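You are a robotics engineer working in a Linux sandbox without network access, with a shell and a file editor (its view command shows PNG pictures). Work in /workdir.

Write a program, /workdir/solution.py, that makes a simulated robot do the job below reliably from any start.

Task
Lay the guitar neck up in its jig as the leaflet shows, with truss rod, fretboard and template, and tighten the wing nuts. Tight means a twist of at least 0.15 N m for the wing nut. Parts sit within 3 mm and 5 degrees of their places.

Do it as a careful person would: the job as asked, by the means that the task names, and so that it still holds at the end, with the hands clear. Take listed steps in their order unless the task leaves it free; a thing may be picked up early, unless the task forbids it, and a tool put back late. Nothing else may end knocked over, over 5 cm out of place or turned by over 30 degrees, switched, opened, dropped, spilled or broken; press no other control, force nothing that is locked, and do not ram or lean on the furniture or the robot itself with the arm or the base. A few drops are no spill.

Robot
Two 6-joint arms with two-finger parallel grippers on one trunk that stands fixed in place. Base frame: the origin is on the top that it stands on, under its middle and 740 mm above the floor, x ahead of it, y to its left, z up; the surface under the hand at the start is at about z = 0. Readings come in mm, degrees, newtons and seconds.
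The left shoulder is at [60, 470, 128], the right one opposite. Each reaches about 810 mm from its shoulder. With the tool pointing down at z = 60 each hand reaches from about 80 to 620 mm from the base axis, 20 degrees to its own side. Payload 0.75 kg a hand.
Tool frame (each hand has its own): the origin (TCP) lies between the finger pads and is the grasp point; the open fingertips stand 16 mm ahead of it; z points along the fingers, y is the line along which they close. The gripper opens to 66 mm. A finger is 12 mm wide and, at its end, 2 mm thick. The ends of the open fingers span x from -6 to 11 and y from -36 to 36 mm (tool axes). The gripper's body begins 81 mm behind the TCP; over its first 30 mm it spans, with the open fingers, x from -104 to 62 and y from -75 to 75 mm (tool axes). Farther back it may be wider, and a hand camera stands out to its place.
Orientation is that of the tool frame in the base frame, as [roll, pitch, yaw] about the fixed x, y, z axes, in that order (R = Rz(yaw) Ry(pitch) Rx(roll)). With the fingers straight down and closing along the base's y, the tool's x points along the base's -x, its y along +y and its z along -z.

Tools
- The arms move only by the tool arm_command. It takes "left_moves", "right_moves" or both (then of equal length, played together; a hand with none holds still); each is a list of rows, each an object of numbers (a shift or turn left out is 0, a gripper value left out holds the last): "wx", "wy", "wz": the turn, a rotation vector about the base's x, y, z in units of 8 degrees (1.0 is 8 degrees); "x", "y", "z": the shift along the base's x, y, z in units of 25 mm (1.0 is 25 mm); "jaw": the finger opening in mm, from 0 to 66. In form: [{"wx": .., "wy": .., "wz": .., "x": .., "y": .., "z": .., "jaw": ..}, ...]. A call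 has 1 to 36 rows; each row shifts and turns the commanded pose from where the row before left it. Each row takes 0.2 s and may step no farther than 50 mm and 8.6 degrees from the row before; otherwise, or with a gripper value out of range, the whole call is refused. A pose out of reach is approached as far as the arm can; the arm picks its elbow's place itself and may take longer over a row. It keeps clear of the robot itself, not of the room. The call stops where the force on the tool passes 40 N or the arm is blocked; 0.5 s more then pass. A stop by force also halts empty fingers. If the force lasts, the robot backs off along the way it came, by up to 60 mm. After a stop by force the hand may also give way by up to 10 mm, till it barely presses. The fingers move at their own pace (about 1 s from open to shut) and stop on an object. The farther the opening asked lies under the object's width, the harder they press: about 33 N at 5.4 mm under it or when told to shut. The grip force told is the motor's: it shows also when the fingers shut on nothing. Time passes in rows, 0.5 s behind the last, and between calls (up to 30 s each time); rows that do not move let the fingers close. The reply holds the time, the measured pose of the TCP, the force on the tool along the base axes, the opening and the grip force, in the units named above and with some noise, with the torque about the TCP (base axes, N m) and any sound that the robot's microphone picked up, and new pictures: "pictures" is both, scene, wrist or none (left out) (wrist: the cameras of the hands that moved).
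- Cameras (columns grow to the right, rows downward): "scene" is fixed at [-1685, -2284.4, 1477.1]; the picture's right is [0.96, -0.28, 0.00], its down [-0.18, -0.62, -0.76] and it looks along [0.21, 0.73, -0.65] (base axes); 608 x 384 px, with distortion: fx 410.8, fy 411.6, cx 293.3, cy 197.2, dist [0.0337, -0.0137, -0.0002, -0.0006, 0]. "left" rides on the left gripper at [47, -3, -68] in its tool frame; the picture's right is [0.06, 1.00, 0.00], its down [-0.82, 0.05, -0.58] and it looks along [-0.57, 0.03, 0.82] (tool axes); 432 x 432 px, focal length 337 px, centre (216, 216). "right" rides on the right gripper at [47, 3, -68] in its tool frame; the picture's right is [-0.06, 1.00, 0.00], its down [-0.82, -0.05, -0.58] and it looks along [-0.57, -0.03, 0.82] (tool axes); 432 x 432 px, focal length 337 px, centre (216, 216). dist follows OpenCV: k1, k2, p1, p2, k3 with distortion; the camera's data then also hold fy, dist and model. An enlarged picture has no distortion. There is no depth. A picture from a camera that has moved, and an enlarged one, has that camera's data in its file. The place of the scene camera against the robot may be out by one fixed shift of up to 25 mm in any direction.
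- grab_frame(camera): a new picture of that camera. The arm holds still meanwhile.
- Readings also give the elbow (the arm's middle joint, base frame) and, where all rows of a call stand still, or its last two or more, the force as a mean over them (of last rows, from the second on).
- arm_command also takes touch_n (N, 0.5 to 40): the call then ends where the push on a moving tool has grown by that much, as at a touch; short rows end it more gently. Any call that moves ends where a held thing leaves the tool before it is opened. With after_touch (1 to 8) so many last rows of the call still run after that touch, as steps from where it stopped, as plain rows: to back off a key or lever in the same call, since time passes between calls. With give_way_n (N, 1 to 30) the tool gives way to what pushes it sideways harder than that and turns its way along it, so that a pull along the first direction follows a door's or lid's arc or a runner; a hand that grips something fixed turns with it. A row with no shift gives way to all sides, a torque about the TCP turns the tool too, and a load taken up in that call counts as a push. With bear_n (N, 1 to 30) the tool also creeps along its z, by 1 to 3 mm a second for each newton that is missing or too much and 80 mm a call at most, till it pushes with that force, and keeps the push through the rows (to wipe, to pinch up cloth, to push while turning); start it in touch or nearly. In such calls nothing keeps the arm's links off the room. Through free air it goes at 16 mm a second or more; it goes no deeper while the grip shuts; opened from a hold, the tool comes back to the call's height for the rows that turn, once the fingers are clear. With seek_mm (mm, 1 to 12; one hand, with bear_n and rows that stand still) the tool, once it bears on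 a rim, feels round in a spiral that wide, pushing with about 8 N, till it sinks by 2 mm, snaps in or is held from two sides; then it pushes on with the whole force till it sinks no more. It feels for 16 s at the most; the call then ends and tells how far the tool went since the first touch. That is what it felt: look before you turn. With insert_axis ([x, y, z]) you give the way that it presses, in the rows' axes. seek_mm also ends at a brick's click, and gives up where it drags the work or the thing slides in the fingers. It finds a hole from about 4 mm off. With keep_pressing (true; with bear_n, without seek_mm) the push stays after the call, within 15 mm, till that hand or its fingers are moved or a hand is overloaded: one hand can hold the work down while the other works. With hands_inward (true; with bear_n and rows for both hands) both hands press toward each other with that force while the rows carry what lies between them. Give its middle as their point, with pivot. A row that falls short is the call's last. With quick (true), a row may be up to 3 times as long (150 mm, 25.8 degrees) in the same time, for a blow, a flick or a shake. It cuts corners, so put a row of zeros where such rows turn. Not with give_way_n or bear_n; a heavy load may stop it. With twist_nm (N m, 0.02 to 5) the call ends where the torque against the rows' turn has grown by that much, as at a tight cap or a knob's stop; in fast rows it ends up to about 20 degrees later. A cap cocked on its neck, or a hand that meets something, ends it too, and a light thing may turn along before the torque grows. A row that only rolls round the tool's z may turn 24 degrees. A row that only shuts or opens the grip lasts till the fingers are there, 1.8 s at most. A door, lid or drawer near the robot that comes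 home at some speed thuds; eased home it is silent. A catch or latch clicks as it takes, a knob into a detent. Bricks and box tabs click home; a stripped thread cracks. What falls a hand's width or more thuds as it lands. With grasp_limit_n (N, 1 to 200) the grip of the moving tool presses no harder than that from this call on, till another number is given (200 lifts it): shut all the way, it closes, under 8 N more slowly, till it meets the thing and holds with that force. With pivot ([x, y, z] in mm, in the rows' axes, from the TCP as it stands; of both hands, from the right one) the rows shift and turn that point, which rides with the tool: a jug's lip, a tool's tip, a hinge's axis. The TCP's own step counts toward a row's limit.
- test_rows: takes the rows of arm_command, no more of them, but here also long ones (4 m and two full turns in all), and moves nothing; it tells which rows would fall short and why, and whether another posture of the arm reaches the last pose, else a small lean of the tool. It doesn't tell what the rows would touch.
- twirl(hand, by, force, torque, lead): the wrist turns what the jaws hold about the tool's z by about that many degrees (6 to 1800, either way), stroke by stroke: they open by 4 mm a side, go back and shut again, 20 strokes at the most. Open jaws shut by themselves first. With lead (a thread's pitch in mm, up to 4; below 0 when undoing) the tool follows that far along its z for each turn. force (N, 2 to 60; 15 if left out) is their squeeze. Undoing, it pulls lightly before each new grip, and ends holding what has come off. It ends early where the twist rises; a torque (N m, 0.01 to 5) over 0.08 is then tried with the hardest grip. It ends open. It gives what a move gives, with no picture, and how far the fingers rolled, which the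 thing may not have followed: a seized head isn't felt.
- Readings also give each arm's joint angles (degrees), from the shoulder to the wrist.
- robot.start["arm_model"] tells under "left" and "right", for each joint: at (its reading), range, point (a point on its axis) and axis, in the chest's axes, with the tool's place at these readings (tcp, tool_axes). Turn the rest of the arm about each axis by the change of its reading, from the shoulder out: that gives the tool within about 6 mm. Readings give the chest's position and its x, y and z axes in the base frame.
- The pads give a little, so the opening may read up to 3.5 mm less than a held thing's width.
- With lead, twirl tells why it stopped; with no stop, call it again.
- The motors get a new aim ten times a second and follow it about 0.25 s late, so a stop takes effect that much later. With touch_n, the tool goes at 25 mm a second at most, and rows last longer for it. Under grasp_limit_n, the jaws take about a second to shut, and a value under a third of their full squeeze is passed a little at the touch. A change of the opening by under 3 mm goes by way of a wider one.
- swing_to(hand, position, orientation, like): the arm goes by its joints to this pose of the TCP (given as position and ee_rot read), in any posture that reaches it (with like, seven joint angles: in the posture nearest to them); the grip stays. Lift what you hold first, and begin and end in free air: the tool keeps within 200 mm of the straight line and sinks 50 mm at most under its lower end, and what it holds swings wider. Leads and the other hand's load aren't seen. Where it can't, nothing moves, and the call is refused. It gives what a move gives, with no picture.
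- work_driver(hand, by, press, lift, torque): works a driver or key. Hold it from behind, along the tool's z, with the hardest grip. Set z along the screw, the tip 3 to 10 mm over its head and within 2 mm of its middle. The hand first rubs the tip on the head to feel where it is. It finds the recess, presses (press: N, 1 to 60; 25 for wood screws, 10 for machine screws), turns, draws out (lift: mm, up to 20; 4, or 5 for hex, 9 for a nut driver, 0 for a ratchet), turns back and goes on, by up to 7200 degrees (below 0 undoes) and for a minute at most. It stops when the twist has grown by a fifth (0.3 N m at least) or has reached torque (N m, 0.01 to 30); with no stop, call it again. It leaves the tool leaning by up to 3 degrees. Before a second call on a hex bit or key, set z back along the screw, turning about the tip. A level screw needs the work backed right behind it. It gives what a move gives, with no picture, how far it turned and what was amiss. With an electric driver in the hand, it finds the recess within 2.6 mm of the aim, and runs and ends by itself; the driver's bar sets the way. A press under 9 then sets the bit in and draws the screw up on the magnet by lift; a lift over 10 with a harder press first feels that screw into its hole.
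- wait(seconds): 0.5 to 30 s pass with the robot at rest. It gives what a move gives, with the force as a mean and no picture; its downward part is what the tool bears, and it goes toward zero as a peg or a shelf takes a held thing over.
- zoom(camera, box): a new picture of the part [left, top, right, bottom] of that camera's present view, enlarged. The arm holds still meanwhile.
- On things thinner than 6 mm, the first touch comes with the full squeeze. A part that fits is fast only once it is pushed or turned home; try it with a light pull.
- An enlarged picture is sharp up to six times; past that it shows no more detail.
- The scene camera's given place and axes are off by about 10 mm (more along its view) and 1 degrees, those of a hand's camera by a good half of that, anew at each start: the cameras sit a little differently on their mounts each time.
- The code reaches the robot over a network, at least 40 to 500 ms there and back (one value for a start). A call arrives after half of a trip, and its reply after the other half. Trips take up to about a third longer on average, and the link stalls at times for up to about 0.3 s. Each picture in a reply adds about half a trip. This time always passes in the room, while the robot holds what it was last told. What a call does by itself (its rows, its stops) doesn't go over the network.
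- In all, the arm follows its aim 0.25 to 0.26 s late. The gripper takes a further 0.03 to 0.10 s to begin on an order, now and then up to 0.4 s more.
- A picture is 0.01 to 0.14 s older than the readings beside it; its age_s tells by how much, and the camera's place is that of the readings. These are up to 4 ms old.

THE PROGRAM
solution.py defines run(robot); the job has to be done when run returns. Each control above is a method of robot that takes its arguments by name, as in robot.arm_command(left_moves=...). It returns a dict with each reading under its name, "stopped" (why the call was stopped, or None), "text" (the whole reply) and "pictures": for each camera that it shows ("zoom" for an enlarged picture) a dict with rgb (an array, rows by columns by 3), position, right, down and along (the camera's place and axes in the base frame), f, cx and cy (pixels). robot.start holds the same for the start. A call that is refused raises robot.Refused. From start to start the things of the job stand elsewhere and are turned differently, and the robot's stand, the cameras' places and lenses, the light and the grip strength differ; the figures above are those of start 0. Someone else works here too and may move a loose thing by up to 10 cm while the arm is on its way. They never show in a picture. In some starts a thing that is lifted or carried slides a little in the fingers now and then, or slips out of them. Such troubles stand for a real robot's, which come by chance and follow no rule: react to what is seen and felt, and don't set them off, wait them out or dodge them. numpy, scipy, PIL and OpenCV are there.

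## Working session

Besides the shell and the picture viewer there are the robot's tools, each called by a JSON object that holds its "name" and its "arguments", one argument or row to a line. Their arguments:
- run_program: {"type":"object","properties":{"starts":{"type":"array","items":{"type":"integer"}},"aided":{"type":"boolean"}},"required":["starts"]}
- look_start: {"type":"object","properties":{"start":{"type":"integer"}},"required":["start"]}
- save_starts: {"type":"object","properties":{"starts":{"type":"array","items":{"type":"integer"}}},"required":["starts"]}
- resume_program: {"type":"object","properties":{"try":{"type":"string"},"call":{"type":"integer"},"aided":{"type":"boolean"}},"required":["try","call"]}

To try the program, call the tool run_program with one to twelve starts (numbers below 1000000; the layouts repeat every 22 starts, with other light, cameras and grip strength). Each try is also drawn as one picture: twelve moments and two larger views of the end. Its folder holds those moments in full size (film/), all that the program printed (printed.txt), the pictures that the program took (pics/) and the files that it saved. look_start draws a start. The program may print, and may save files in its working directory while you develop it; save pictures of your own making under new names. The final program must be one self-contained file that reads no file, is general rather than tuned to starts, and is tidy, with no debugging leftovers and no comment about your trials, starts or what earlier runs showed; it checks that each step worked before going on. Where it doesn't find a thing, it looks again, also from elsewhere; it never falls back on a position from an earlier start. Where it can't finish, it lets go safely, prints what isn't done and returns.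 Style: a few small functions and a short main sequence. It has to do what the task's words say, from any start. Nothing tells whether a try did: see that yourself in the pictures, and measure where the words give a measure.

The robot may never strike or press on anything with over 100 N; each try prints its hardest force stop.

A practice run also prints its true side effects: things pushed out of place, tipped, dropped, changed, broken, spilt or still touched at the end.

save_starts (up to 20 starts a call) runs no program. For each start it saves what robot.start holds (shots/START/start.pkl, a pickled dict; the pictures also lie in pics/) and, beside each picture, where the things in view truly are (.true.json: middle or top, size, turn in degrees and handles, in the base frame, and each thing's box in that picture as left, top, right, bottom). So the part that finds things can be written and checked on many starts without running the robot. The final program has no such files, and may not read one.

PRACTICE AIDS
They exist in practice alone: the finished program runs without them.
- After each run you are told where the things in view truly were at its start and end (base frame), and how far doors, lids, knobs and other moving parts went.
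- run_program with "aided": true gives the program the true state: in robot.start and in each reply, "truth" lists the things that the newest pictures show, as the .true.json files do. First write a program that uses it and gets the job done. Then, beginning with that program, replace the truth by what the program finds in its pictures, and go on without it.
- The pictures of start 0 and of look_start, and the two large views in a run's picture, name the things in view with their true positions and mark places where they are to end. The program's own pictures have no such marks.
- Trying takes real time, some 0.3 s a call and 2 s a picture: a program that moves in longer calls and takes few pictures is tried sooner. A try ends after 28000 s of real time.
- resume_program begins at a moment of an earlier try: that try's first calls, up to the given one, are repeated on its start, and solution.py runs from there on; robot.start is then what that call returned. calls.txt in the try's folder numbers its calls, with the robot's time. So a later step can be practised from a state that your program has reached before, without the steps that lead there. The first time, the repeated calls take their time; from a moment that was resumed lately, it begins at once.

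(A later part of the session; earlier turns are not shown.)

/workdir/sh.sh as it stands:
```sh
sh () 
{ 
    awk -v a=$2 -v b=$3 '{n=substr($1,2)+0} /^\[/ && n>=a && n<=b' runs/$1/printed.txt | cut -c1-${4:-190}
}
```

```bash
cd /workdir && . ./sh.sh; sh 027_start3 92 136 200 | grep -v search; echo; sh 027_start11 155 203 200 | grep -v search
```

```text
[93 157s] look left jig:1.00 neck:1.00 rod:1.00 rod in hand moved [-0.01 -0.15 -0.72  0.37 -0.43  0.04]
[93 157s]     TRUE rod [367.0, 153.0, 123.0] yaw -90.0 tilt 1 z [118.0, 127.0] est (364.0,153.4,118.4 yaw -89.87 tilt 1.46)
[95 159s] look left jig:0.95 neck:1.00 rod:1.00 rod in hand moved [-0.02  0.03 -0.26  0.03  1.59 -0.31]
[95 159s]     TRUE rod [369.0, 153.0, 68.0] yaw -90.0 tilt 1 z [62.0, 74.0] est (366.0,153.8,63.1 yaw -89.47 tilt 1.88)
[97 162s] relook right jig:0.62 neck:0.93 board:0.38 bar 0:1.00 bar 1:1.00 rod in hand moved [-0.01 -0.   -0.02 -0.01 -0.01 -0.  ]
[98 162s] look right jig:0.72 neck:0.79 rod:1.00 board:1.00 bar 1:1.00 rod in hand moved [ 1.3  -0.1   1.42  0.78 -1.28  0.03]
[98 162s]     TRUE rod [368.0, 154.0, 67.0] yaw -90.0 tilt 1 z [61.0, 73.0] est (365.9,155.3,61.7 yaw -89.51 tilt 1.10)
[99 165s] settle left [ 0.84  1.73  1.84 -0.16 -0.02  0.03] lag [-0.02  0.45  0.18 -0.23  0.08 -0.05]
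[100 165s] look left jig:0.86 neck:1.00 rod:1.00 rod in hand moved [-0.35  0.43  1.19 -0.64 -0.6   0.2 ]
[100 165s]     TRUE rod [366.0, 151.0, 50.0] yaw -90.0 tilt 2 z [43.0, 58.0] est (363.5,152.4,43.1 yaw -89.95 tilt 0.66)
[101 165s] look right jig:0.75 neck:0.72 rod:1.00 board:1.00 bar 1:1.00 rod in hand moved [-0.54  0.11 -0.57 -0.07 -0.18 -0.03]
[101 165s]     TRUE rod [366.0, 151.0, 50.0] yaw -90.0 tilt 2 z [43.0, 58.0] est (363.7,151.8,43.7 yaw -89.92 tilt 0.84)
[106 176s] settle left [ 1.   -0.41  0.05  0.1   0.09  0.21] lag [-0.28  0.37  0.17 -0.09  0.25 -0.36]
[107 177s] lower 8.0 tool [363.63 151.81  57.5 ] give [ 0.23 -0.52  2.33 -0.15 -0.14 -0.11] F [-0.1, 1.1, 7.3] M [0.19, 0.07, -0.02] w 5.3
[107 177s] INSERT rod True [ 0.39 -0.19  7.15  0.19 -0.21 -0.2 ]
[108 179s] jaw 24 tool [367.64 152.01  57.55] give [ 4.23 -0.33  2.46 -0.48 -0.72  0.11] F [2.4, -0.6, 5.3] M [0.08, 0.0, -0.06] w 23.8
[109 181s] lift 45.0 tool [369.09 151.12 102.94] give [ -4.22   1.25 -15.15   1.4    1.42   0.19] F [-0.3, -1.1, -3.6] M [-0.03, -0.01, 0.06] w 24.3
[113 186s] look left jig:0.53 neck:0.68 rod:1.00 board:0.69 template:0.55 bar 0:0.68 bar 1:0.77
[113 186s]     TRUE rod [367.0, 153.0, 43.0] yaw -90.0 tilt 1 z [38.0, 49.0] est (365.1,156.5,37.4 yaw -89.89 tilt 0.14)
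[115 189s] look left jig:0.89 neck:1.00 rod:1.00 board:0.95 template:0.69 bar 0:0.81 bar 1:0.91
[115 189s]     TRUE rod [367.0, 153.0, 43.0] yaw -90.0 tilt 1 z [38.0, 49.0] est (364.6,156.5,37.5 yaw -89.93 tilt 0.00)
[117 191s] look left jig:0.64 neck:0.44 rod:1.00 board:0.90 template:0.18 bar 0:0.65 bar 1:0.95
[117 191s]     TRUE rod [367.0, 153.0, 43.0] yaw -90.0 tilt 1 z [38.0, 49.0] est (364.4,156.6,38.5 yaw -89.97 tilt 0.33)
[117 191s] SEATED rod False [-0.    0.05  8.43  0.16 -0.17 -0.12]
[118 194s] jaw 0 tool [232.44 293.76 208.86] give [-1.12 -1.16 -0.1  -0.46  0.18 -0.09] F [2.3, -3.6, 1.6] M [0.0, 0.1, 0.03] w 0.1
[124 205s] settle left [-0.39  0.2   0.46 -0.03 -0.27 -0.02] lag [-0.27  0.38  0.19 -0.14 -0.07 -0.2 ]
[125 207s] lower 11.0 tool [365.34 154.52  64.86] give [ 0.84 -1.04  4.06  0.01  0.03  0.01] F [1.6, 0.8, 11.8] M [0.1, 0.15, -0.04] w 0.1
[127 213s] lift 45.0 tool [366.81 152.93 110.4 ] give [ -4.75   0.72 -14.81   1.4    1.52   0.05] F [0.6, -0.4, -3.9] M [0.0, -0.1, 0.05] w 0.1
[128 215s] jaw 66 tool [367.11 152.64 112.4 ] give [ -4.47   0.43 -12.81   1.4    1.52   0.05] F [-1.5, 0.5, -3.2] M [-0.02, -0.07, 0.03] w 66.0
[128 215s] RUBBED
[131 218s] look left jig:0.62 neck:0.67 rod:1.00 board:0.84 template:0.53 bar 0:0.80 bar 1:0.77
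[131 218s]     TRUE rod [367.0, 152.0, 44.0] yaw -90.0 tilt 5 z [37.0, 50.0] est (365.0,156.6,37.9 yaw -89.93 tilt 0.32)
[133 220s] look left jig:0.69 neck:1.00 rod:1.00 board:0.94 template:0.64 bar 0:0.92 bar 1:0.91
[133 220s]     TRUE rod [367.0, 152.0, 44.0] yaw -90.0 tilt 5 z [37.0, 50.0] est (364.7,156.6,38.0 yaw -89.93 tilt 0.24)
[135 223s] look left jig:0.68 neck:0.94 rod:1.00 board:0.91 template:0.14 bar 0:0.48 bar 1:0.82
[135 223s]     TRUE rod [367.0, 152.0, 44.0] yaw -90.0 tilt 5 z [37.0, 50.0] est (364.6,156.6,38.7 yaw -89.98 tilt 0.46)
[135 223s] SEATED rod False [-0.    0.29  8.5   0.17 -0.28 -0.12]
[136 226s] jaw 0 tool [231.05 294.1  209.15] give [-2.7  -0.75 -0.58  0.07  0.5  -0.17] F [-0.1, -3.3, 2.5] M [0.02, 0.01, 0.09] w 0.0

[156 263s] relook right jig:0.93 neck:0.75 board:0.32 bar 0:1.00 bar 1:1.00 rod in hand moved [ 0.  0. -0.  0.  0.  0.]
[157 263s] look right jig:0.85 neck:0.87 rod:1.00 bar 0:1.00 rod in hand moved [-1.97  0.03  1.92 -0.06  0.85 -0.02]
[157 263s]     TRUE rod [367.0, 52.0, 65.0] yaw -90.0 tilt 180 z [59.0, 71.0] est (367.6,51.5,61.7 yaw -90.11 tilt 0.80)
[158 266s] settle left [-0.37 -1.51  2.13 -0.02 -0.47  0.09] lag [-0.36  0.54  0.31  0.09  0.08 -0.54]
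[159 266s] look left jig:1.00 neck:1.00 rod:1.00 rod in hand moved [ 0.37  0.04 -0.21  0.18  0.4  -0.13]
[159 266s]     TRUE rod [368.0, 55.0, 48.0] yaw -90.0 tilt 179 z [43.0, 54.0] est (368.3,55.8,44.5 yaw -89.89 tilt 0.66)
[160 266s] look right jig:0.78 neck:0.82 rod:1.00 bar 0:1.00 rod in hand moved [-0.46 -0.02  0.14  0.   -0.03 -0.  ]
[160 266s]     TRUE rod [368.0, 55.0, 48.0] yaw -90.0 tilt 179 z [42.0, 54.0] est (368.3,55.3,44.4 yaw -89.88 tilt 0.65)
[165 275s] settle left [ 0.6  -0.74 -1.68  0.07  0.1  -0.05] lag [-0.22  0.48  0.29 -0.19  0.04 -0.34]
[166 277s] lower 9.7 tool [368.18  53.95  56.87] give [ 0.14 -0.38  3.31 -0.03 -0.05  0.03] F [4.0, -2.5, 10.4] M [0.28, 0.11, -0.11] w 5.5
[166 277s] INSERT rod True [ 0.01 -0.15  7.26  0.1  -0.07  0.03]
[167 278s] jaw 24 tool [371.87  54.65  56.95] give [ 3.86  0.31  3.44 -0.45 -0.33  0.43] F [1.4, -0.7, 5.3] M [0.01, -0.05, -0.02] w 24.0
[168 281s] lift 45.0 tool [372.53  53.48  99.66] give [ -4.25   0.19 -19.26   1.81   1.63  -0.03] F [-1.1, -0.5, -3.4] M [-0.07, -0.05, -0.01] w 24.1
[172 286s] look left jig:0.58 neck:0.71 rod:1.00 board:0.61 template:0.10 bar 0:0.80 bar 1:0.91
[172 286s]     TRUE rod [368.0, 54.0, 39.0] yaw -90.0 tilt 179 z [30.0, 47.0] est (368.7,56.3,34.3 yaw -90.07 tilt 0.79)
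[174 288s] look left jig:0.88 neck:1.00 rod:1.00 board:0.94 template:0.89 bar 0:1.00 bar 1:1.00
[174 288s]     TRUE rod [368.0, 54.0, 39.0] yaw -90.0 tilt 179 z [30.0, 47.0] est (368.2,55.9,35.0 yaw -90.00 tilt 0.79)
[176 291s] look left jig:0.74 neck:0.96 rod:1.00 board:0.77 template:0.14 bar 0:0.80 bar 1:0.42
[176 291s]     TRUE rod [368.0, 54.0, 39.0] yaw -90.0 tilt 179 z [30.0, 47.0] est (368.1,55.8,35.7 yaw -90.01 tilt 0.94)
[176 291s] SEATED rod False [ 0.43  0.01  5.64  0.41  0.79 -0.04]
[177 293s] jaw 0 tool [254.7  209.38 205.55] give [-1.61 -1.52 -1.13  0.12  0.5  -0.11] F [2.7, -2.4, 1.1] M [-0.1, 0.01, 0.01] w 0.1
[180 299s] settle left [0.45 0.5  0.08 0.21 0.09 0.21] lag [-0.16  0.34  0.55 -0.13 -0.3  -0.5 ]
[181 300s] lower 11.0 tool [367.64  53.59  60.3 ] give [ 0.27 -0.49  2.19  0.   -0.    0.  ] F [0.9, -1.3, 5.2] M [0.15, 0.04, -0.03] w 0.1
[183 306s] lift 45.0 tool [368.65  50.9  102.58] give [ -4.7    0.89 -19.35   1.93   1.7    0.23] F [-0.8, -0.5, -3.1] M [-0.03, -0.07, 0.09] w 0.1
[184 308s] jaw 66 tool [368.85  50.91 104.38] give [ -4.52   0.9  -17.55   1.83   1.6    0.23] F [2.2, -3.7, -1.0] M [-0.01, 0.05, -0.01] w 66.2
[184 308s] RUBBED
[187 312s] look left jig:0.68 neck:0.73 rod:1.00 board:0.58 template:0.12 bar 0:1.00 bar 1:1.00
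[187 312s]     TRUE rod [368.0, 53.0, 39.0] yaw -90.0 tilt 179 z [30.0, 47.0] est (368.4,56.0,35.6 yaw -90.16 tilt 0.61)
[189 314s] look left jig:0.90 neck:1.00 rod:1.00 board:0.91 template:1.00 bar 0:1.00 bar 1:1.00
[189 314s]     TRUE rod [368.0, 53.0, 39.0] yaw -90.0 tilt 179 z [30.0, 47.0] est (368.3,55.9,35.9 yaw -90.05 tilt 0.63)
[191 317s] look left jig:0.66 neck:0.98 rod:1.00 board:0.78 template:0.14 bar 0:0.79 bar 1:0.61
[191 317s]     TRUE rod [368.0, 53.0, 39.0] yaw -90.0 tilt 179 z [30.0, 47.0] est (368.2,55.6,36.1 yaw -90.07 tilt 0.83)
[191 317s] SEATED rod False [ 0.61  0.07  5.97  0.32  0.73 -0.07]
[192 319s] jaw 0 tool [255.05 209.09 206.95] give [-1.4  -1.49 -0.54  0.11  0.69  0.08] F [1.4, -3.4, 0.1] M [-0.1, 0.0, 0.06] w 0.0
[198 330s] settle left [ 0.85  1.3   0.98  0.04 -0.01  0.06] lag [-0.16  0.52  0.21 -0.11 -0.05 -0.37]
[199 332s] lower 11.0 tool [366.99  52.86  60.21] give [-0.57 -0.93  2.11  0.09  0.1  -0.03] F [1.5, -1.7, 5.1] M [0.11, 0.01, -0.04] w 0.0
[201 338s] lift 45.0 tool [368.02  50.96 103.69] give [ -5.     1.38 -18.24   1.83   1.6    0.22] F [0.2, 0.0, -4.1] M [-0.03, -0.07, 0.04] w 0.0
[202 340s] jaw 66 tool [368.51  50.17 105.79] give [ -4.52   0.6  -16.12   1.62   1.51   0.22] F [0.1, -0.6, -2.9] M [-0.06, -0.01, 0.04] w 65.6
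[202 340s] RUBBED
```

```bash
cd /workdir; ls; wc -l src/*; cat build.sh
```

```text
__pycache__
build.sh
dev
e1.py
e2.py
e3.py
e4.py
e5.py
e6.py
ed.py
lk.py
mont.py
ov.py
pics
rep.sh
runs
sh.sh
shots
solution.py
src
src_bak_013
src_bak_014
src_bak_017
src_bak_018
src_bak_019
src_bak_020
src_bak_023
src_bak_024
src_bak_026
start0
tab.py
  142 src/a_geometry.py
  267 src/b_shapes.py
  265 src/c_vision.py
  185 src/d_world.py
  267 src/e_arm.py
  178 src/f_find.py
  191 src/g_take.py
  269 src/h_place.py
   92 src/i_nuts.py
   59 src/j_main.py
 1915 total
#!/bin/bash
# usage: build.sh [extra dev files]
cd /workdir; python3 - "$@" <<'P'
import glob,sys
parts=[open(f).read().strip('\n') for f in sorted(glob.glob('src/[a-z]_*.py'))+sys.argv[1:]]
open('solution.py','w').write('\n\n\n'.join(parts)+'\n')
P
python3 -m py_compile solution.py && wc -l solution.py
```

```bash
cd /workdir; cat src/h_place.py
```

```text
# ---------------------------------------------------------------- putting a part in its place

# depth: from the first touch down to the place; fall: how far above it the fingers have to let go;
# near: by how much it may stop short of that; blind: whether the held part hides what it has to fit on
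Seat = namedtuple('Seat', 'base pose depth spins fall near blind', defaults=([0], 0, 2, False))
# The neck's direction, and where its middle has to be then to pass the mast and the left arm's base.
TURNING = np.array([(-90, 240, 20), (-55, 220, 30), (-30, 190, 110), (0, 185, 190), (25, 195, 260), (37, 245, 305),
                    (45, 270, 295), (55, 290, 220), (90, 285, 140)])


def turning_path(arm, start, end):
    """Aims that carry the neck round, end for end."""
    aims, last, side = [arm.joints_for(start)], arm.joints_for(end), SIDE[arm.hand]
    way = np.sign(yaw_of(arm.chain.forward((aims[0] + last) / 2)[0] @ inv(start)))
    for direction in np.linspace(-90, 90, 25) * way:
        T = flat(0, 0, 0, direction - 90 * way) @ end
        x, y = (np.interp(direction * side, TURNING[:, 0], column) for column in TURNING.T[1:])
        T[:2, 3] = x, y * side
        aims.append(arm.joints_for(T, aims[-1]))
    return aims + [last]


def holding(world, part, T):
    """The tool's pose that puts the held part at T."""
    return T @ inv(world.value[part])


def recheck(arm, part, shift, turn, zoom=0):
    """Looks how a part sits in the fingers."""
    return arm.inspect(part, spread([shift, shift / 4, shift], [turn / 3, turn, turn / 3]), zoom)


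def bring(world, arm, part, T):
    """Carries the held part to a pose. A long part goes slowly and is kept level."""
    if RADIUS[kind_of(part)] < 100:
        return arm.travel(holding(world, part, T))
    recheck(arm, part, 1.5, 2)
    now = world[part]
    level = pose(now[:3, 3], rot('z', yaw_of(now) - yaw_of(T)) @ T[:3, :3])
    start, over = (arm.overhead(holding(world, part, X)) for X in (level, T))
    path = arm.straight(arm.tool, start, arm.aim)
    path += turning_path(arm, start, over) if now[:3, 0] @ T[:3, 0] < 0 else [arm.joints_for(over)]
    if not arm.glide(path, step=25, turn=5):
        return False
    recheck(arm, part, 1.5, 2)
    return arm.shift(holding(world, part, T), step=25, turn=5)


def watch_end(world, arms, arm, part):
    """Brings the free hand's camera over the near end of a long part, or beside the tip of a pin.
    Gives that arm, if it gets there, and the part's point that it sees."""
    helper, radius = next(other for other in arms if other is not arm), RADIUS[kind_of(part)]
    end = min(([max(radius - 20, 0) * way, 0, 0] for way in (1, -1)),
              key=lambda end: norm(apply(world[part], end) - helper.shoulder))
    if radius > 100 or part in PINS:
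        view = helper.viewpoint(apply(world[part], end), *(300, 4) if radius else (410, 58), avoid=arm.tool[:3, 3])
        if view is not None and helper.travel(view):
            world.see(helper.look(), [other for other in world.parts() if other != part and other not in NUTS])
            return helper, end
    return None, end


def insert(world, arm, part, seat, feel):
    """Lowers the held part into its seat bit by bit; with feel, it feels round where it stops short.
    Tells whether it is in."""
    def height():
        return (world[part] - world[seat.base] @ seat.pose)[2, 3] - seat.fall

    aimed = height()
    while height() > 1.5:
        goal = max(min(height(), seat.depth - seat.fall + 1) - 6, -3)
        if not arm.lower(aimed - goal, step=3):
            return False
        aimed, reached = goal, height()
        if reached > goal + 4.5:
            if reached < seat.near or not feel:
                return reached < seat.near
            arm.seek()
            aimed = height()
            if aimed > reached - 1.5 or aimed < 3:
                return aimed < max(seat.near, 3)
    return True


def line_up(world, arms, arm, part, seat):
    """Brings the held part just over its seat."""
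    radius = RADIUS[kind_of(part)]
    if seat.base == 'neck':
        world.loosen('neck', spread([.5, .5, .1], [.03, .02, .1]))
    recheck(arm, part, 1.5, 2)
    helper, end = watch_end(world, arms, arm, part)

    def come_over(gap, doubt, tolerance):
        if helper and radius:
            helper.inspect(part, spread([2.5, .2, doubt], [.1, .3, .1]), 80, end)
        elif helper:
            helper.inspect(part, spread([.3, .1, .3], [.1, 1, .1]), 60)
        T = raised(world[seat.base] @ seat.pose, seat.depth + gap)
        return arm.settle(holding(world, part, T), tolerance, radius, tries=5)

    come_over(7, 1.5, 2)
    recheck(arm, part, .3, .2)
    if part in BARS + NUTS:
        recheck(arm, part, .2, .2, zoom=32 + radius)
    return come_over(3, .5, .45)


def is_seated(world, arm, part, seat):
    """Looks from the side whether a part lies in its seat."""
    kind, seen = kind_of(part), False
    corners, radius = SHAPES[kind].edges[:, :3], RADIUS[kind]
    world.put(part, seat.pose, spread([1, .6, 3], [1, .8, .2] if radius else 5), seat.base)
    for slant, distance in ((40, 170), (22, 200), (52, 230)):
        view = arm.viewpoint(world[part][:3, 3], distance + radius / 2, slant)
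        if view is not None and arm.travel(view):
            seen |= arm.inspect(part, spread([.5, .3, 1], [.2, .2, .1]), zoom=60 * (radius == 0))
        if seen and abs(apply(world.value[part], corners) - apply(seat.pose, corners)).max() < 5:
            world.assume(part, seat.base, seat.pose, spread([1, 1, .2], [.2, .05, 1]))
            return True
    return False


def middle_spots(world, part):
    """Places for a part on the bench between the arms, as far as can be from the other things. A part that has
    fallen over may be let go nearly upright, or else be laid down again the way it lies."""
    others, radius = world.edges(part)[:, :2], RADIUS[kind_of(part)]

    def room(spot):
        return norm(np.maximum(abs(others - spot) - [0, radius * (radius > 100)], 0), axis=1).min()

    x, y = max(product(range(170, 250, 15), range(-80, 81, 20)),
               key=lambda spot: min(room(spot), 95) - norm(np.subtract(spot, (225, 0))) / 6)
    spots = [flat(x, y, 0, yaw) for yaw in ((90, 270) if radius > 100 else range(0, 360, 30))]
    if not has_fallen(world, part):
        return spots
    beds = spots
    if part == 'rod':
        home = world.homes.get(part, [footing(part, world[part])])[0]
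        beds = [home @ flat(0, 0, 0, 180 * (home[:3, 0] @ world[part][:3, 0] < 0))]
    return (spots + [spot @ way for spot in spots for way in LEANING[kind_of(part)]]
            + [bed @ rest_of(part, world[part]) for bed in beds])


def put_down(world, arm, part, place):
    """Lays the held part on the bench or on its rest."""
    expect(bring(world, arm, part, raised(place, 40)), 'cannot be set down')
    recheck(arm, part, 1.5, 2)
    arm.settle(holding(world, part, raised(place, 11)), 3)
    arm.bear_down(world[part][2, 3] - place[2, 3])
    let_go(world, arm)
    rest = np.eye(4) if abs(place[2, 2]) > .72 else rest_of(part, place)
    lies, bed = world[part] @ inv(rest), place @ inv(rest)
    floor = bed[2, 3] * (tilt_of(bed) < 3)
    world.put(part, flat(*lies[:2, 3], floor, yaw_of(lies)) @ rest, spread([1, 1, .1 + floor / 8], [.03, .03, 1]))


def free_hand(world, arm):
    """Lays down what a hand still holds, a long part where it was taken from, and draws the hand clear."""
    if part := arm.load:
        with suppress(Slipped):
            arm.set_jaw(0)
        arm.hold = arm.hold._replace(width=max(arm.opening, 3))
        places = [home for home in world.homes[part] if RADIUS[kind_of(part)] > 100 and tilt_of(home) < 3]
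        places += middle_spots(world, part)
        with suppress(Mishap):
            if arm.holds and arm.lift(45):
                put_down(world, arm, part, max(places, key=lambda place: arm.reaches(holding(world, part, place))))
    if arm.load or arm.opening < 60 or not arm.is_up:
        let_go(world, arm)


def persist(step, world, arms, part, seat):
    """Runs a step with a part till it works. After each mishap it frees the hands and finds the part again."""
    for tries_left in reversed(range(7)):
        try:
            return step(world, arms, part, seat)
        except Mishap as mishap:
            if not tries_left:
                raise Trouble(f'{part} {mishap}') from None
            for arm in arms:
                free_hand(world, arm)
            find_again(world, arms, container(world, part))


def preview(world, arms, seat):
    """Looks at a seat with an empty hand, since the neck may have shifted between its stops."""
    if arm := go_look(arms, (world[seat.base] @ seat.pose)[:3, 3], 230):
        world.loosen('board', spread([.5, .3, 0], 0))
        arm.inspect(seat.base, spread([1, .7, .1], [.03, .02, .15]))


def pick_for(world, arms, part, seat):
    """Picks a part up for its seat, by way of the bench's middle if it has fallen over or no arm reaches both.
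    Gives the plan, and the seat as the part is turned."""
    for _ in range(4):
        if seat.blind:
            preview(world, arms, seat)
        seats = [seat._replace(pose=seat.pose @ flat(0, 0, 0, spin)) for spin in seat.spins]
        targets = [world[seat.base] @ turned.pose for turned in seats]
        if not has_fallen(world, part) and (way := fetch(world, arms, part, targets, part in NUTS)):
            return way, next(turned for turned, target in zip(seats, targets) if target is way.target)
        way = fetch(world, arms, part, middle_spots(world, part))
        expect(way, 'is out of reach')
        put_down(world, way.arm, part, way.target)
        expect(is_there(world, way.arm, part, 2, 3), 'does not stay where it is put')
    raise Mishap('is out of reach')


def lower_into(world, arms, way, part, seat):
    """Carries the held part to its seat and tries a few times to get it in. If it slips out just over the seat,
    it may have fallen in."""
    arm = way.arm
    try:
        expect(bring(world, arm, part, raised(world[seat.base] @ seat.pose, seat.depth + 25)), 'cannot be carried')
        for attempt in range(4):
            expect(RADIUS[kind_of(part)] < 100 or tilt_of(way.grip @ world.value[part]) < 7, 'tips in the fingers')
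            if line_up(world, arms, arm, part, seat) and insert(world, arm, part, seat, feel=attempt % 2):
                return
            arm.lift(25)
        raise Mishap('does not go in')
    except Slipped:
        if (abs(world[part] - world[seat.base] @ seat.pose)[:3, 3] > [8, 8, seat.depth + 40]).any():
            raise


def put_in(world, arms, part, seat):
    """Puts a part in its seat and lets go. Gives the arm that did it, and the seat as the part is turned."""
    way, seat = pick_for(world, arms, part, seat)
    lower_into(world, arms, way, part, seat)
    let_go(world, way.arm)
    return way.arm, seat


def fit_in(world, arms, part, seat):
    arm, seat = put_in(world, arms, part, seat)
    expect(is_seated(world, arm, part, seat), 'does not lie right')


def rub(world, arms, rod):
    """Presses the shut fingers on the rod and draws it to and fro along its length."""
    way = picks(world, arms, rod, False)[0][1]
    arm, tool = way.arm, raised(world[rod] @ way.grip, way.hold.top - way.hold.height)
    clear_the_way(arms, arm)
    arm.set_jaw(0)
    if arm.travel(raised(tool, 20)) and arm.settle(raised(tool, 8), .8) and arm.bear_down(8):
        arm.glide([arm.nudged(stroke, world[rod][:3, 0]) for stroke in (-8, 8)], step=2)
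    arm.lift(45)
    arm.set_jaw(66)


def rub_in(world, arms, rod, seat):
    """Sees whether the rod lies in its slot. Where an end has caught on the rim, it rubs the rod in."""
    for tries_left in reversed(range(3)):
        if is_seated(world, call_arm(arms, world[rod][:3, 3]), rod, seat):
            return True
        _, aside, above = (world.value[rod] - seat.pose)[:3, 3]
        if not tries_left or abs(aside) > 2 or above < 2:
            return False
        rub(world, arms, rod)


def fit_rod(world, arms, rod, seat):
    """Drops the rod into its slot, unless it has fallen in already."""
    if (abs(apply(inv(world[seat.base] @ seat.pose) @ world[rod], [(-200, 0, 4), (200, 0, 4)])[:, 1]) < 12).all():
        if rub_in(world, arms, rod, seat):
            return
        find_again(world, arms, rod)
    put_in(world, arms, rod, seat)
    expect(rub_in(world, arms, rod, seat), 'does not lie right')
```

```bash
cd /workdir; cat src/i_nuts.py src/j_main.py
```

```text
# ---------------------------------------------------------------- screwing the nuts down

CLAMP_HEIGHT = JIG_TOP + NECK_THICK + BOARD_THICK
NUT_DOWN, THREAD_TOP, PITCH = CLAMP_HEIGHT + BAR_THICK, STUD_TOP - 6.5, 1
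STROKE_END = 155            # the wrist's roll at which each stroke ends
SNUG, TIGHT = .2, .3        # N m


def rolled(arm, aim, roll):
    return np.r_[aim[:5], roll * arm.clockwise]


def nut_grip(world, nut):
    """The tool's pose on the hub of a nut that sits on its stud, with the fingertips well clear of the bar."""
    height = world.value[nut][2, 3]
    return raised(world[nut], max(2.5, NUT_DOWN + 5 - height)) @ DOWN @ flat(0, 0, -FINGER_TIP)


def turn_nut(world, arm, nut, torque, step=24):
    """Shuts the fingers and turns the nut clockwise, pressing it on while it is high. Tells whether the twist rose."""
    start, press = arm.roll, 3 * (world.value[nut][2, 3] > THREAD_TOP - 1.5)
    end = rolled(arm, arm.nudged(press), STROKE_END)
    aims = np.linspace(arm.aim, end, 2 + int((STROKE_END - start) / step))
    if press:
        aims[1:, :5] = end[:5]
    arm.send(aims[:36], jaw=0, quick=True, twist_nm=torque)
    angle = arm.roll - start
    world.value[nut] = world.value[nut] @ flat(0, 0, -angle / 360 * PITCH, -angle)
    return 'torque' in (arm.stopped or '')


def wind_back(world, arm, nut):
    """Opens the fingers, turns the wrist back clear of the wings and comes down round the hub again."""
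    if arm.adrift:
        arm.set_jaw(54)
        arm.lift(20)
    q = arm.joints_for(nut_grip(world, nut), arm.aim)
    q = rolled(arm, q, (q[5] * arm.clockwise + 160) % 180 - 160)
    arm.send([arm.aim, rolled(arm, q - RUN_UP, arm.roll), q - RUN_UP], jaw=54, quick=True)
    tool = nut_grip(world, nut)
    arm.settle(min((tool, tool @ flat(0, 0, 0, 180)), key=lambda T: abs(yaw_of(inv(arm.tool) @ T))), 1.5, tries=3)


def sits_on_stud(world, arm, nut):
    """Looks how high a nut sits on its stud and how it is turned."""
    if arm.opening < 50:
        arm.set_jaw(54)
    return arm.inspect(nut, spread([.1, .1, 2], [.05, .05, 1]), zoom=50)


def screw_down(world, arm, nut, gap):
    """Turns a nut stroke by stroke till it should be gap over the bar. Tells whether the twist rose before that."""
    while world.value[nut][2, 3] > NUT_DOWN + gap:
        wind_back(world, arm, nut)
        if turn_nut(world, arm, nut, SNUG):
            return True
        if not arm.holds:
            break
    return False


def start_nut(world, arms, nut, seat):
    """Puts a nut on its stud and runs it down till it nearly touches the bar. Gives the arm that did it."""
    way, seat = pick_for(world, arms, nut, seat)
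    lower_into(world, arms, way, nut, seat)
    arm, yaw = way.arm, yaw_of(inv(world['jig'] @ seat.pose) @ world[nut])
    world.put(nut, seat.pose @ flat(0, 0, 0, yaw), spread([.2, .2, .5], [.3, .3, 2]), 'jig')
    if arm.holds:
        turn_nut(world, arm, nut, SNUG)
    else:
        expect(sits_on_stud(world, arm, nut), 'slips from the fingers')
    for _ in range(5):
        screw_down(world, arm, nut, 1)
        expect(sits_on_stud(world, arm, nut), 'falls off its stud')
        if world.value[nut][2, 3] < NUT_DOWN + 1.3:
            let_go(world, arm)
            return arm
    raise Trouble(f'{nut} does not run down its stud')


def tighten(world, arms, arm, nut):
    """Tightens a nut; it counts as tight when it lies on the bar and a slow turn from a fresh grip meets the twist."""
    clear_the_way(arms, arm)
    arm.hold = HOLDS['nut'][0]
    arm.travel(min((raised(nut_grip(world, nut), 30) @ flat(0, 0, 0, spin) for spin in (0, 180)), key=arm.strain))
    for _ in range(5):
        if sits_on_stud(world, arm, nut) and screw_down(world, arm, nut, -3) and sits_on_stud(world, arm, nut):
            wind_back(world, arm, nut)
            if turn_nut(world, arm, nut, TIGHT, step=2) and arm.holds and sits_on_stud(world, arm, nut):
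                if world.value[nut][2, 3] < NUT_DOWN + 3:
                    return let_go(world, arm)
    raise Trouble(f'{nut} does not get tight')
# ---------------------------------------------------------------- the job

ANY_WAY = range(0, 360, 30)
NECK_SEAT = Seat('jig', flat(NECK_X, 0, JIG_TOP), 10)
ROD_SEAT = Seat('neck', flat(-93.5, 0, NECK_THICK - 9.8), 9.8, fall=5.8, near=3.2)
PIN_SEATS = [Seat('neck', flat(x, y, NECK_THICK - 10.5), 10.5, ANY_WAY) for x, y in PIN_HOLES]
BOARD_SEAT = Seat('neck', flat(BOARD_X, 0, NECK_THICK), 16, near=5)
TEMPLATE_SEAT = Seat('neck', flat(TEMPLATE_X, 0, HEAD_THICK), 10, near=4, blind=True)
BAR_SEATS = [Seat('jig', flat(x, 0, CLAMP_HEIGHT), STUD_TOP - CLAMP_HEIGHT, [0, 180]) for x, _ in STUDS[::2]]
NUT_SEATS = [Seat('jig', flat(x, y, THREAD_TOP), STUD_TOP - THREAD_TOP, ANY_WAY, near=4) for x, y in STUDS]


def in_turn(world, arms, parts, seats):
    """Pairs each seat with the nearest of the like parts that are left, if can be one that a single arm can bring."""
    parts = list(parts)
    for seat in seats:
        place = world[seat.base] @ seat.pose
        targets = [place @ flat(0, 0, 0, spin) for spin in seat.spins]
        parts.sort(key=lambda part: (plan(world, arms, part, targets, part in NUTS) is None,
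                                     norm(world[part][:2, 3] - place[:2, 3])))
        yield parts.pop(0), seat


def fit_each(world, arms, pairs):
    for part, seat in pairs:
        persist(fit_in, world, arms, part, seat)


def fit_nuts(world, arms):
    """Runs all four nuts down before it tightens any, the highest first, so that the bars stay level."""
    started = {nut: persist(start_nut, world, arms, nut, seat) for nut, seat in in_turn(world, arms, NUTS, NUT_SEATS)}
    for nut in sorted(started, key=lambda nut: -world.value[nut][2, 3]):
        tighten(world, arms, started[nut], nut)


STEPS = {
    'finding the parts': find_all,
    'neck': lambda world, arms: persist(fit_in, world, arms, 'neck', NECK_SEAT),
    'truss rod': lambda world, arms: persist(fit_rod, world, arms, 'rod', ROD_SEAT),
    'pins': lambda world, arms: fit_each(world, arms, zip(PINS, PIN_SEATS)),
    'fretboard': lambda world, arms: persist(fit_in, world, arms, 'board', BOARD_SEAT),
    'template': lambda world, arms: persist(fit_in, world, arms, 'template', TEMPLATE_SEAT),
    'clamp bars': lambda world, arms: fit_each(world, arms, in_turn(world, arms, BARS, BAR_SEATS)),
    'wing nuts': fit_nuts}


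def run(robot):
    chains = {hand: Chain(robot.start, hand) for hand in SIDE}
    world = World(chains, {hand: chains[hand].home for hand in SIDE})
    arms, left_to_do = [Arm(robot, world, hand) for hand in SIDE], list(STEPS)
    try:
        for name, step in STEPS.items():
            step(world, arms)
            left_to_do.remove(name)
    except (Trouble, robot.Refused) as trouble:
        print(f'Stopped: {trouble}. Not done: {", ".join(left_to_do)}.')
    for arm in arms:
        free_hand(world, arm)
        arm.park()
```

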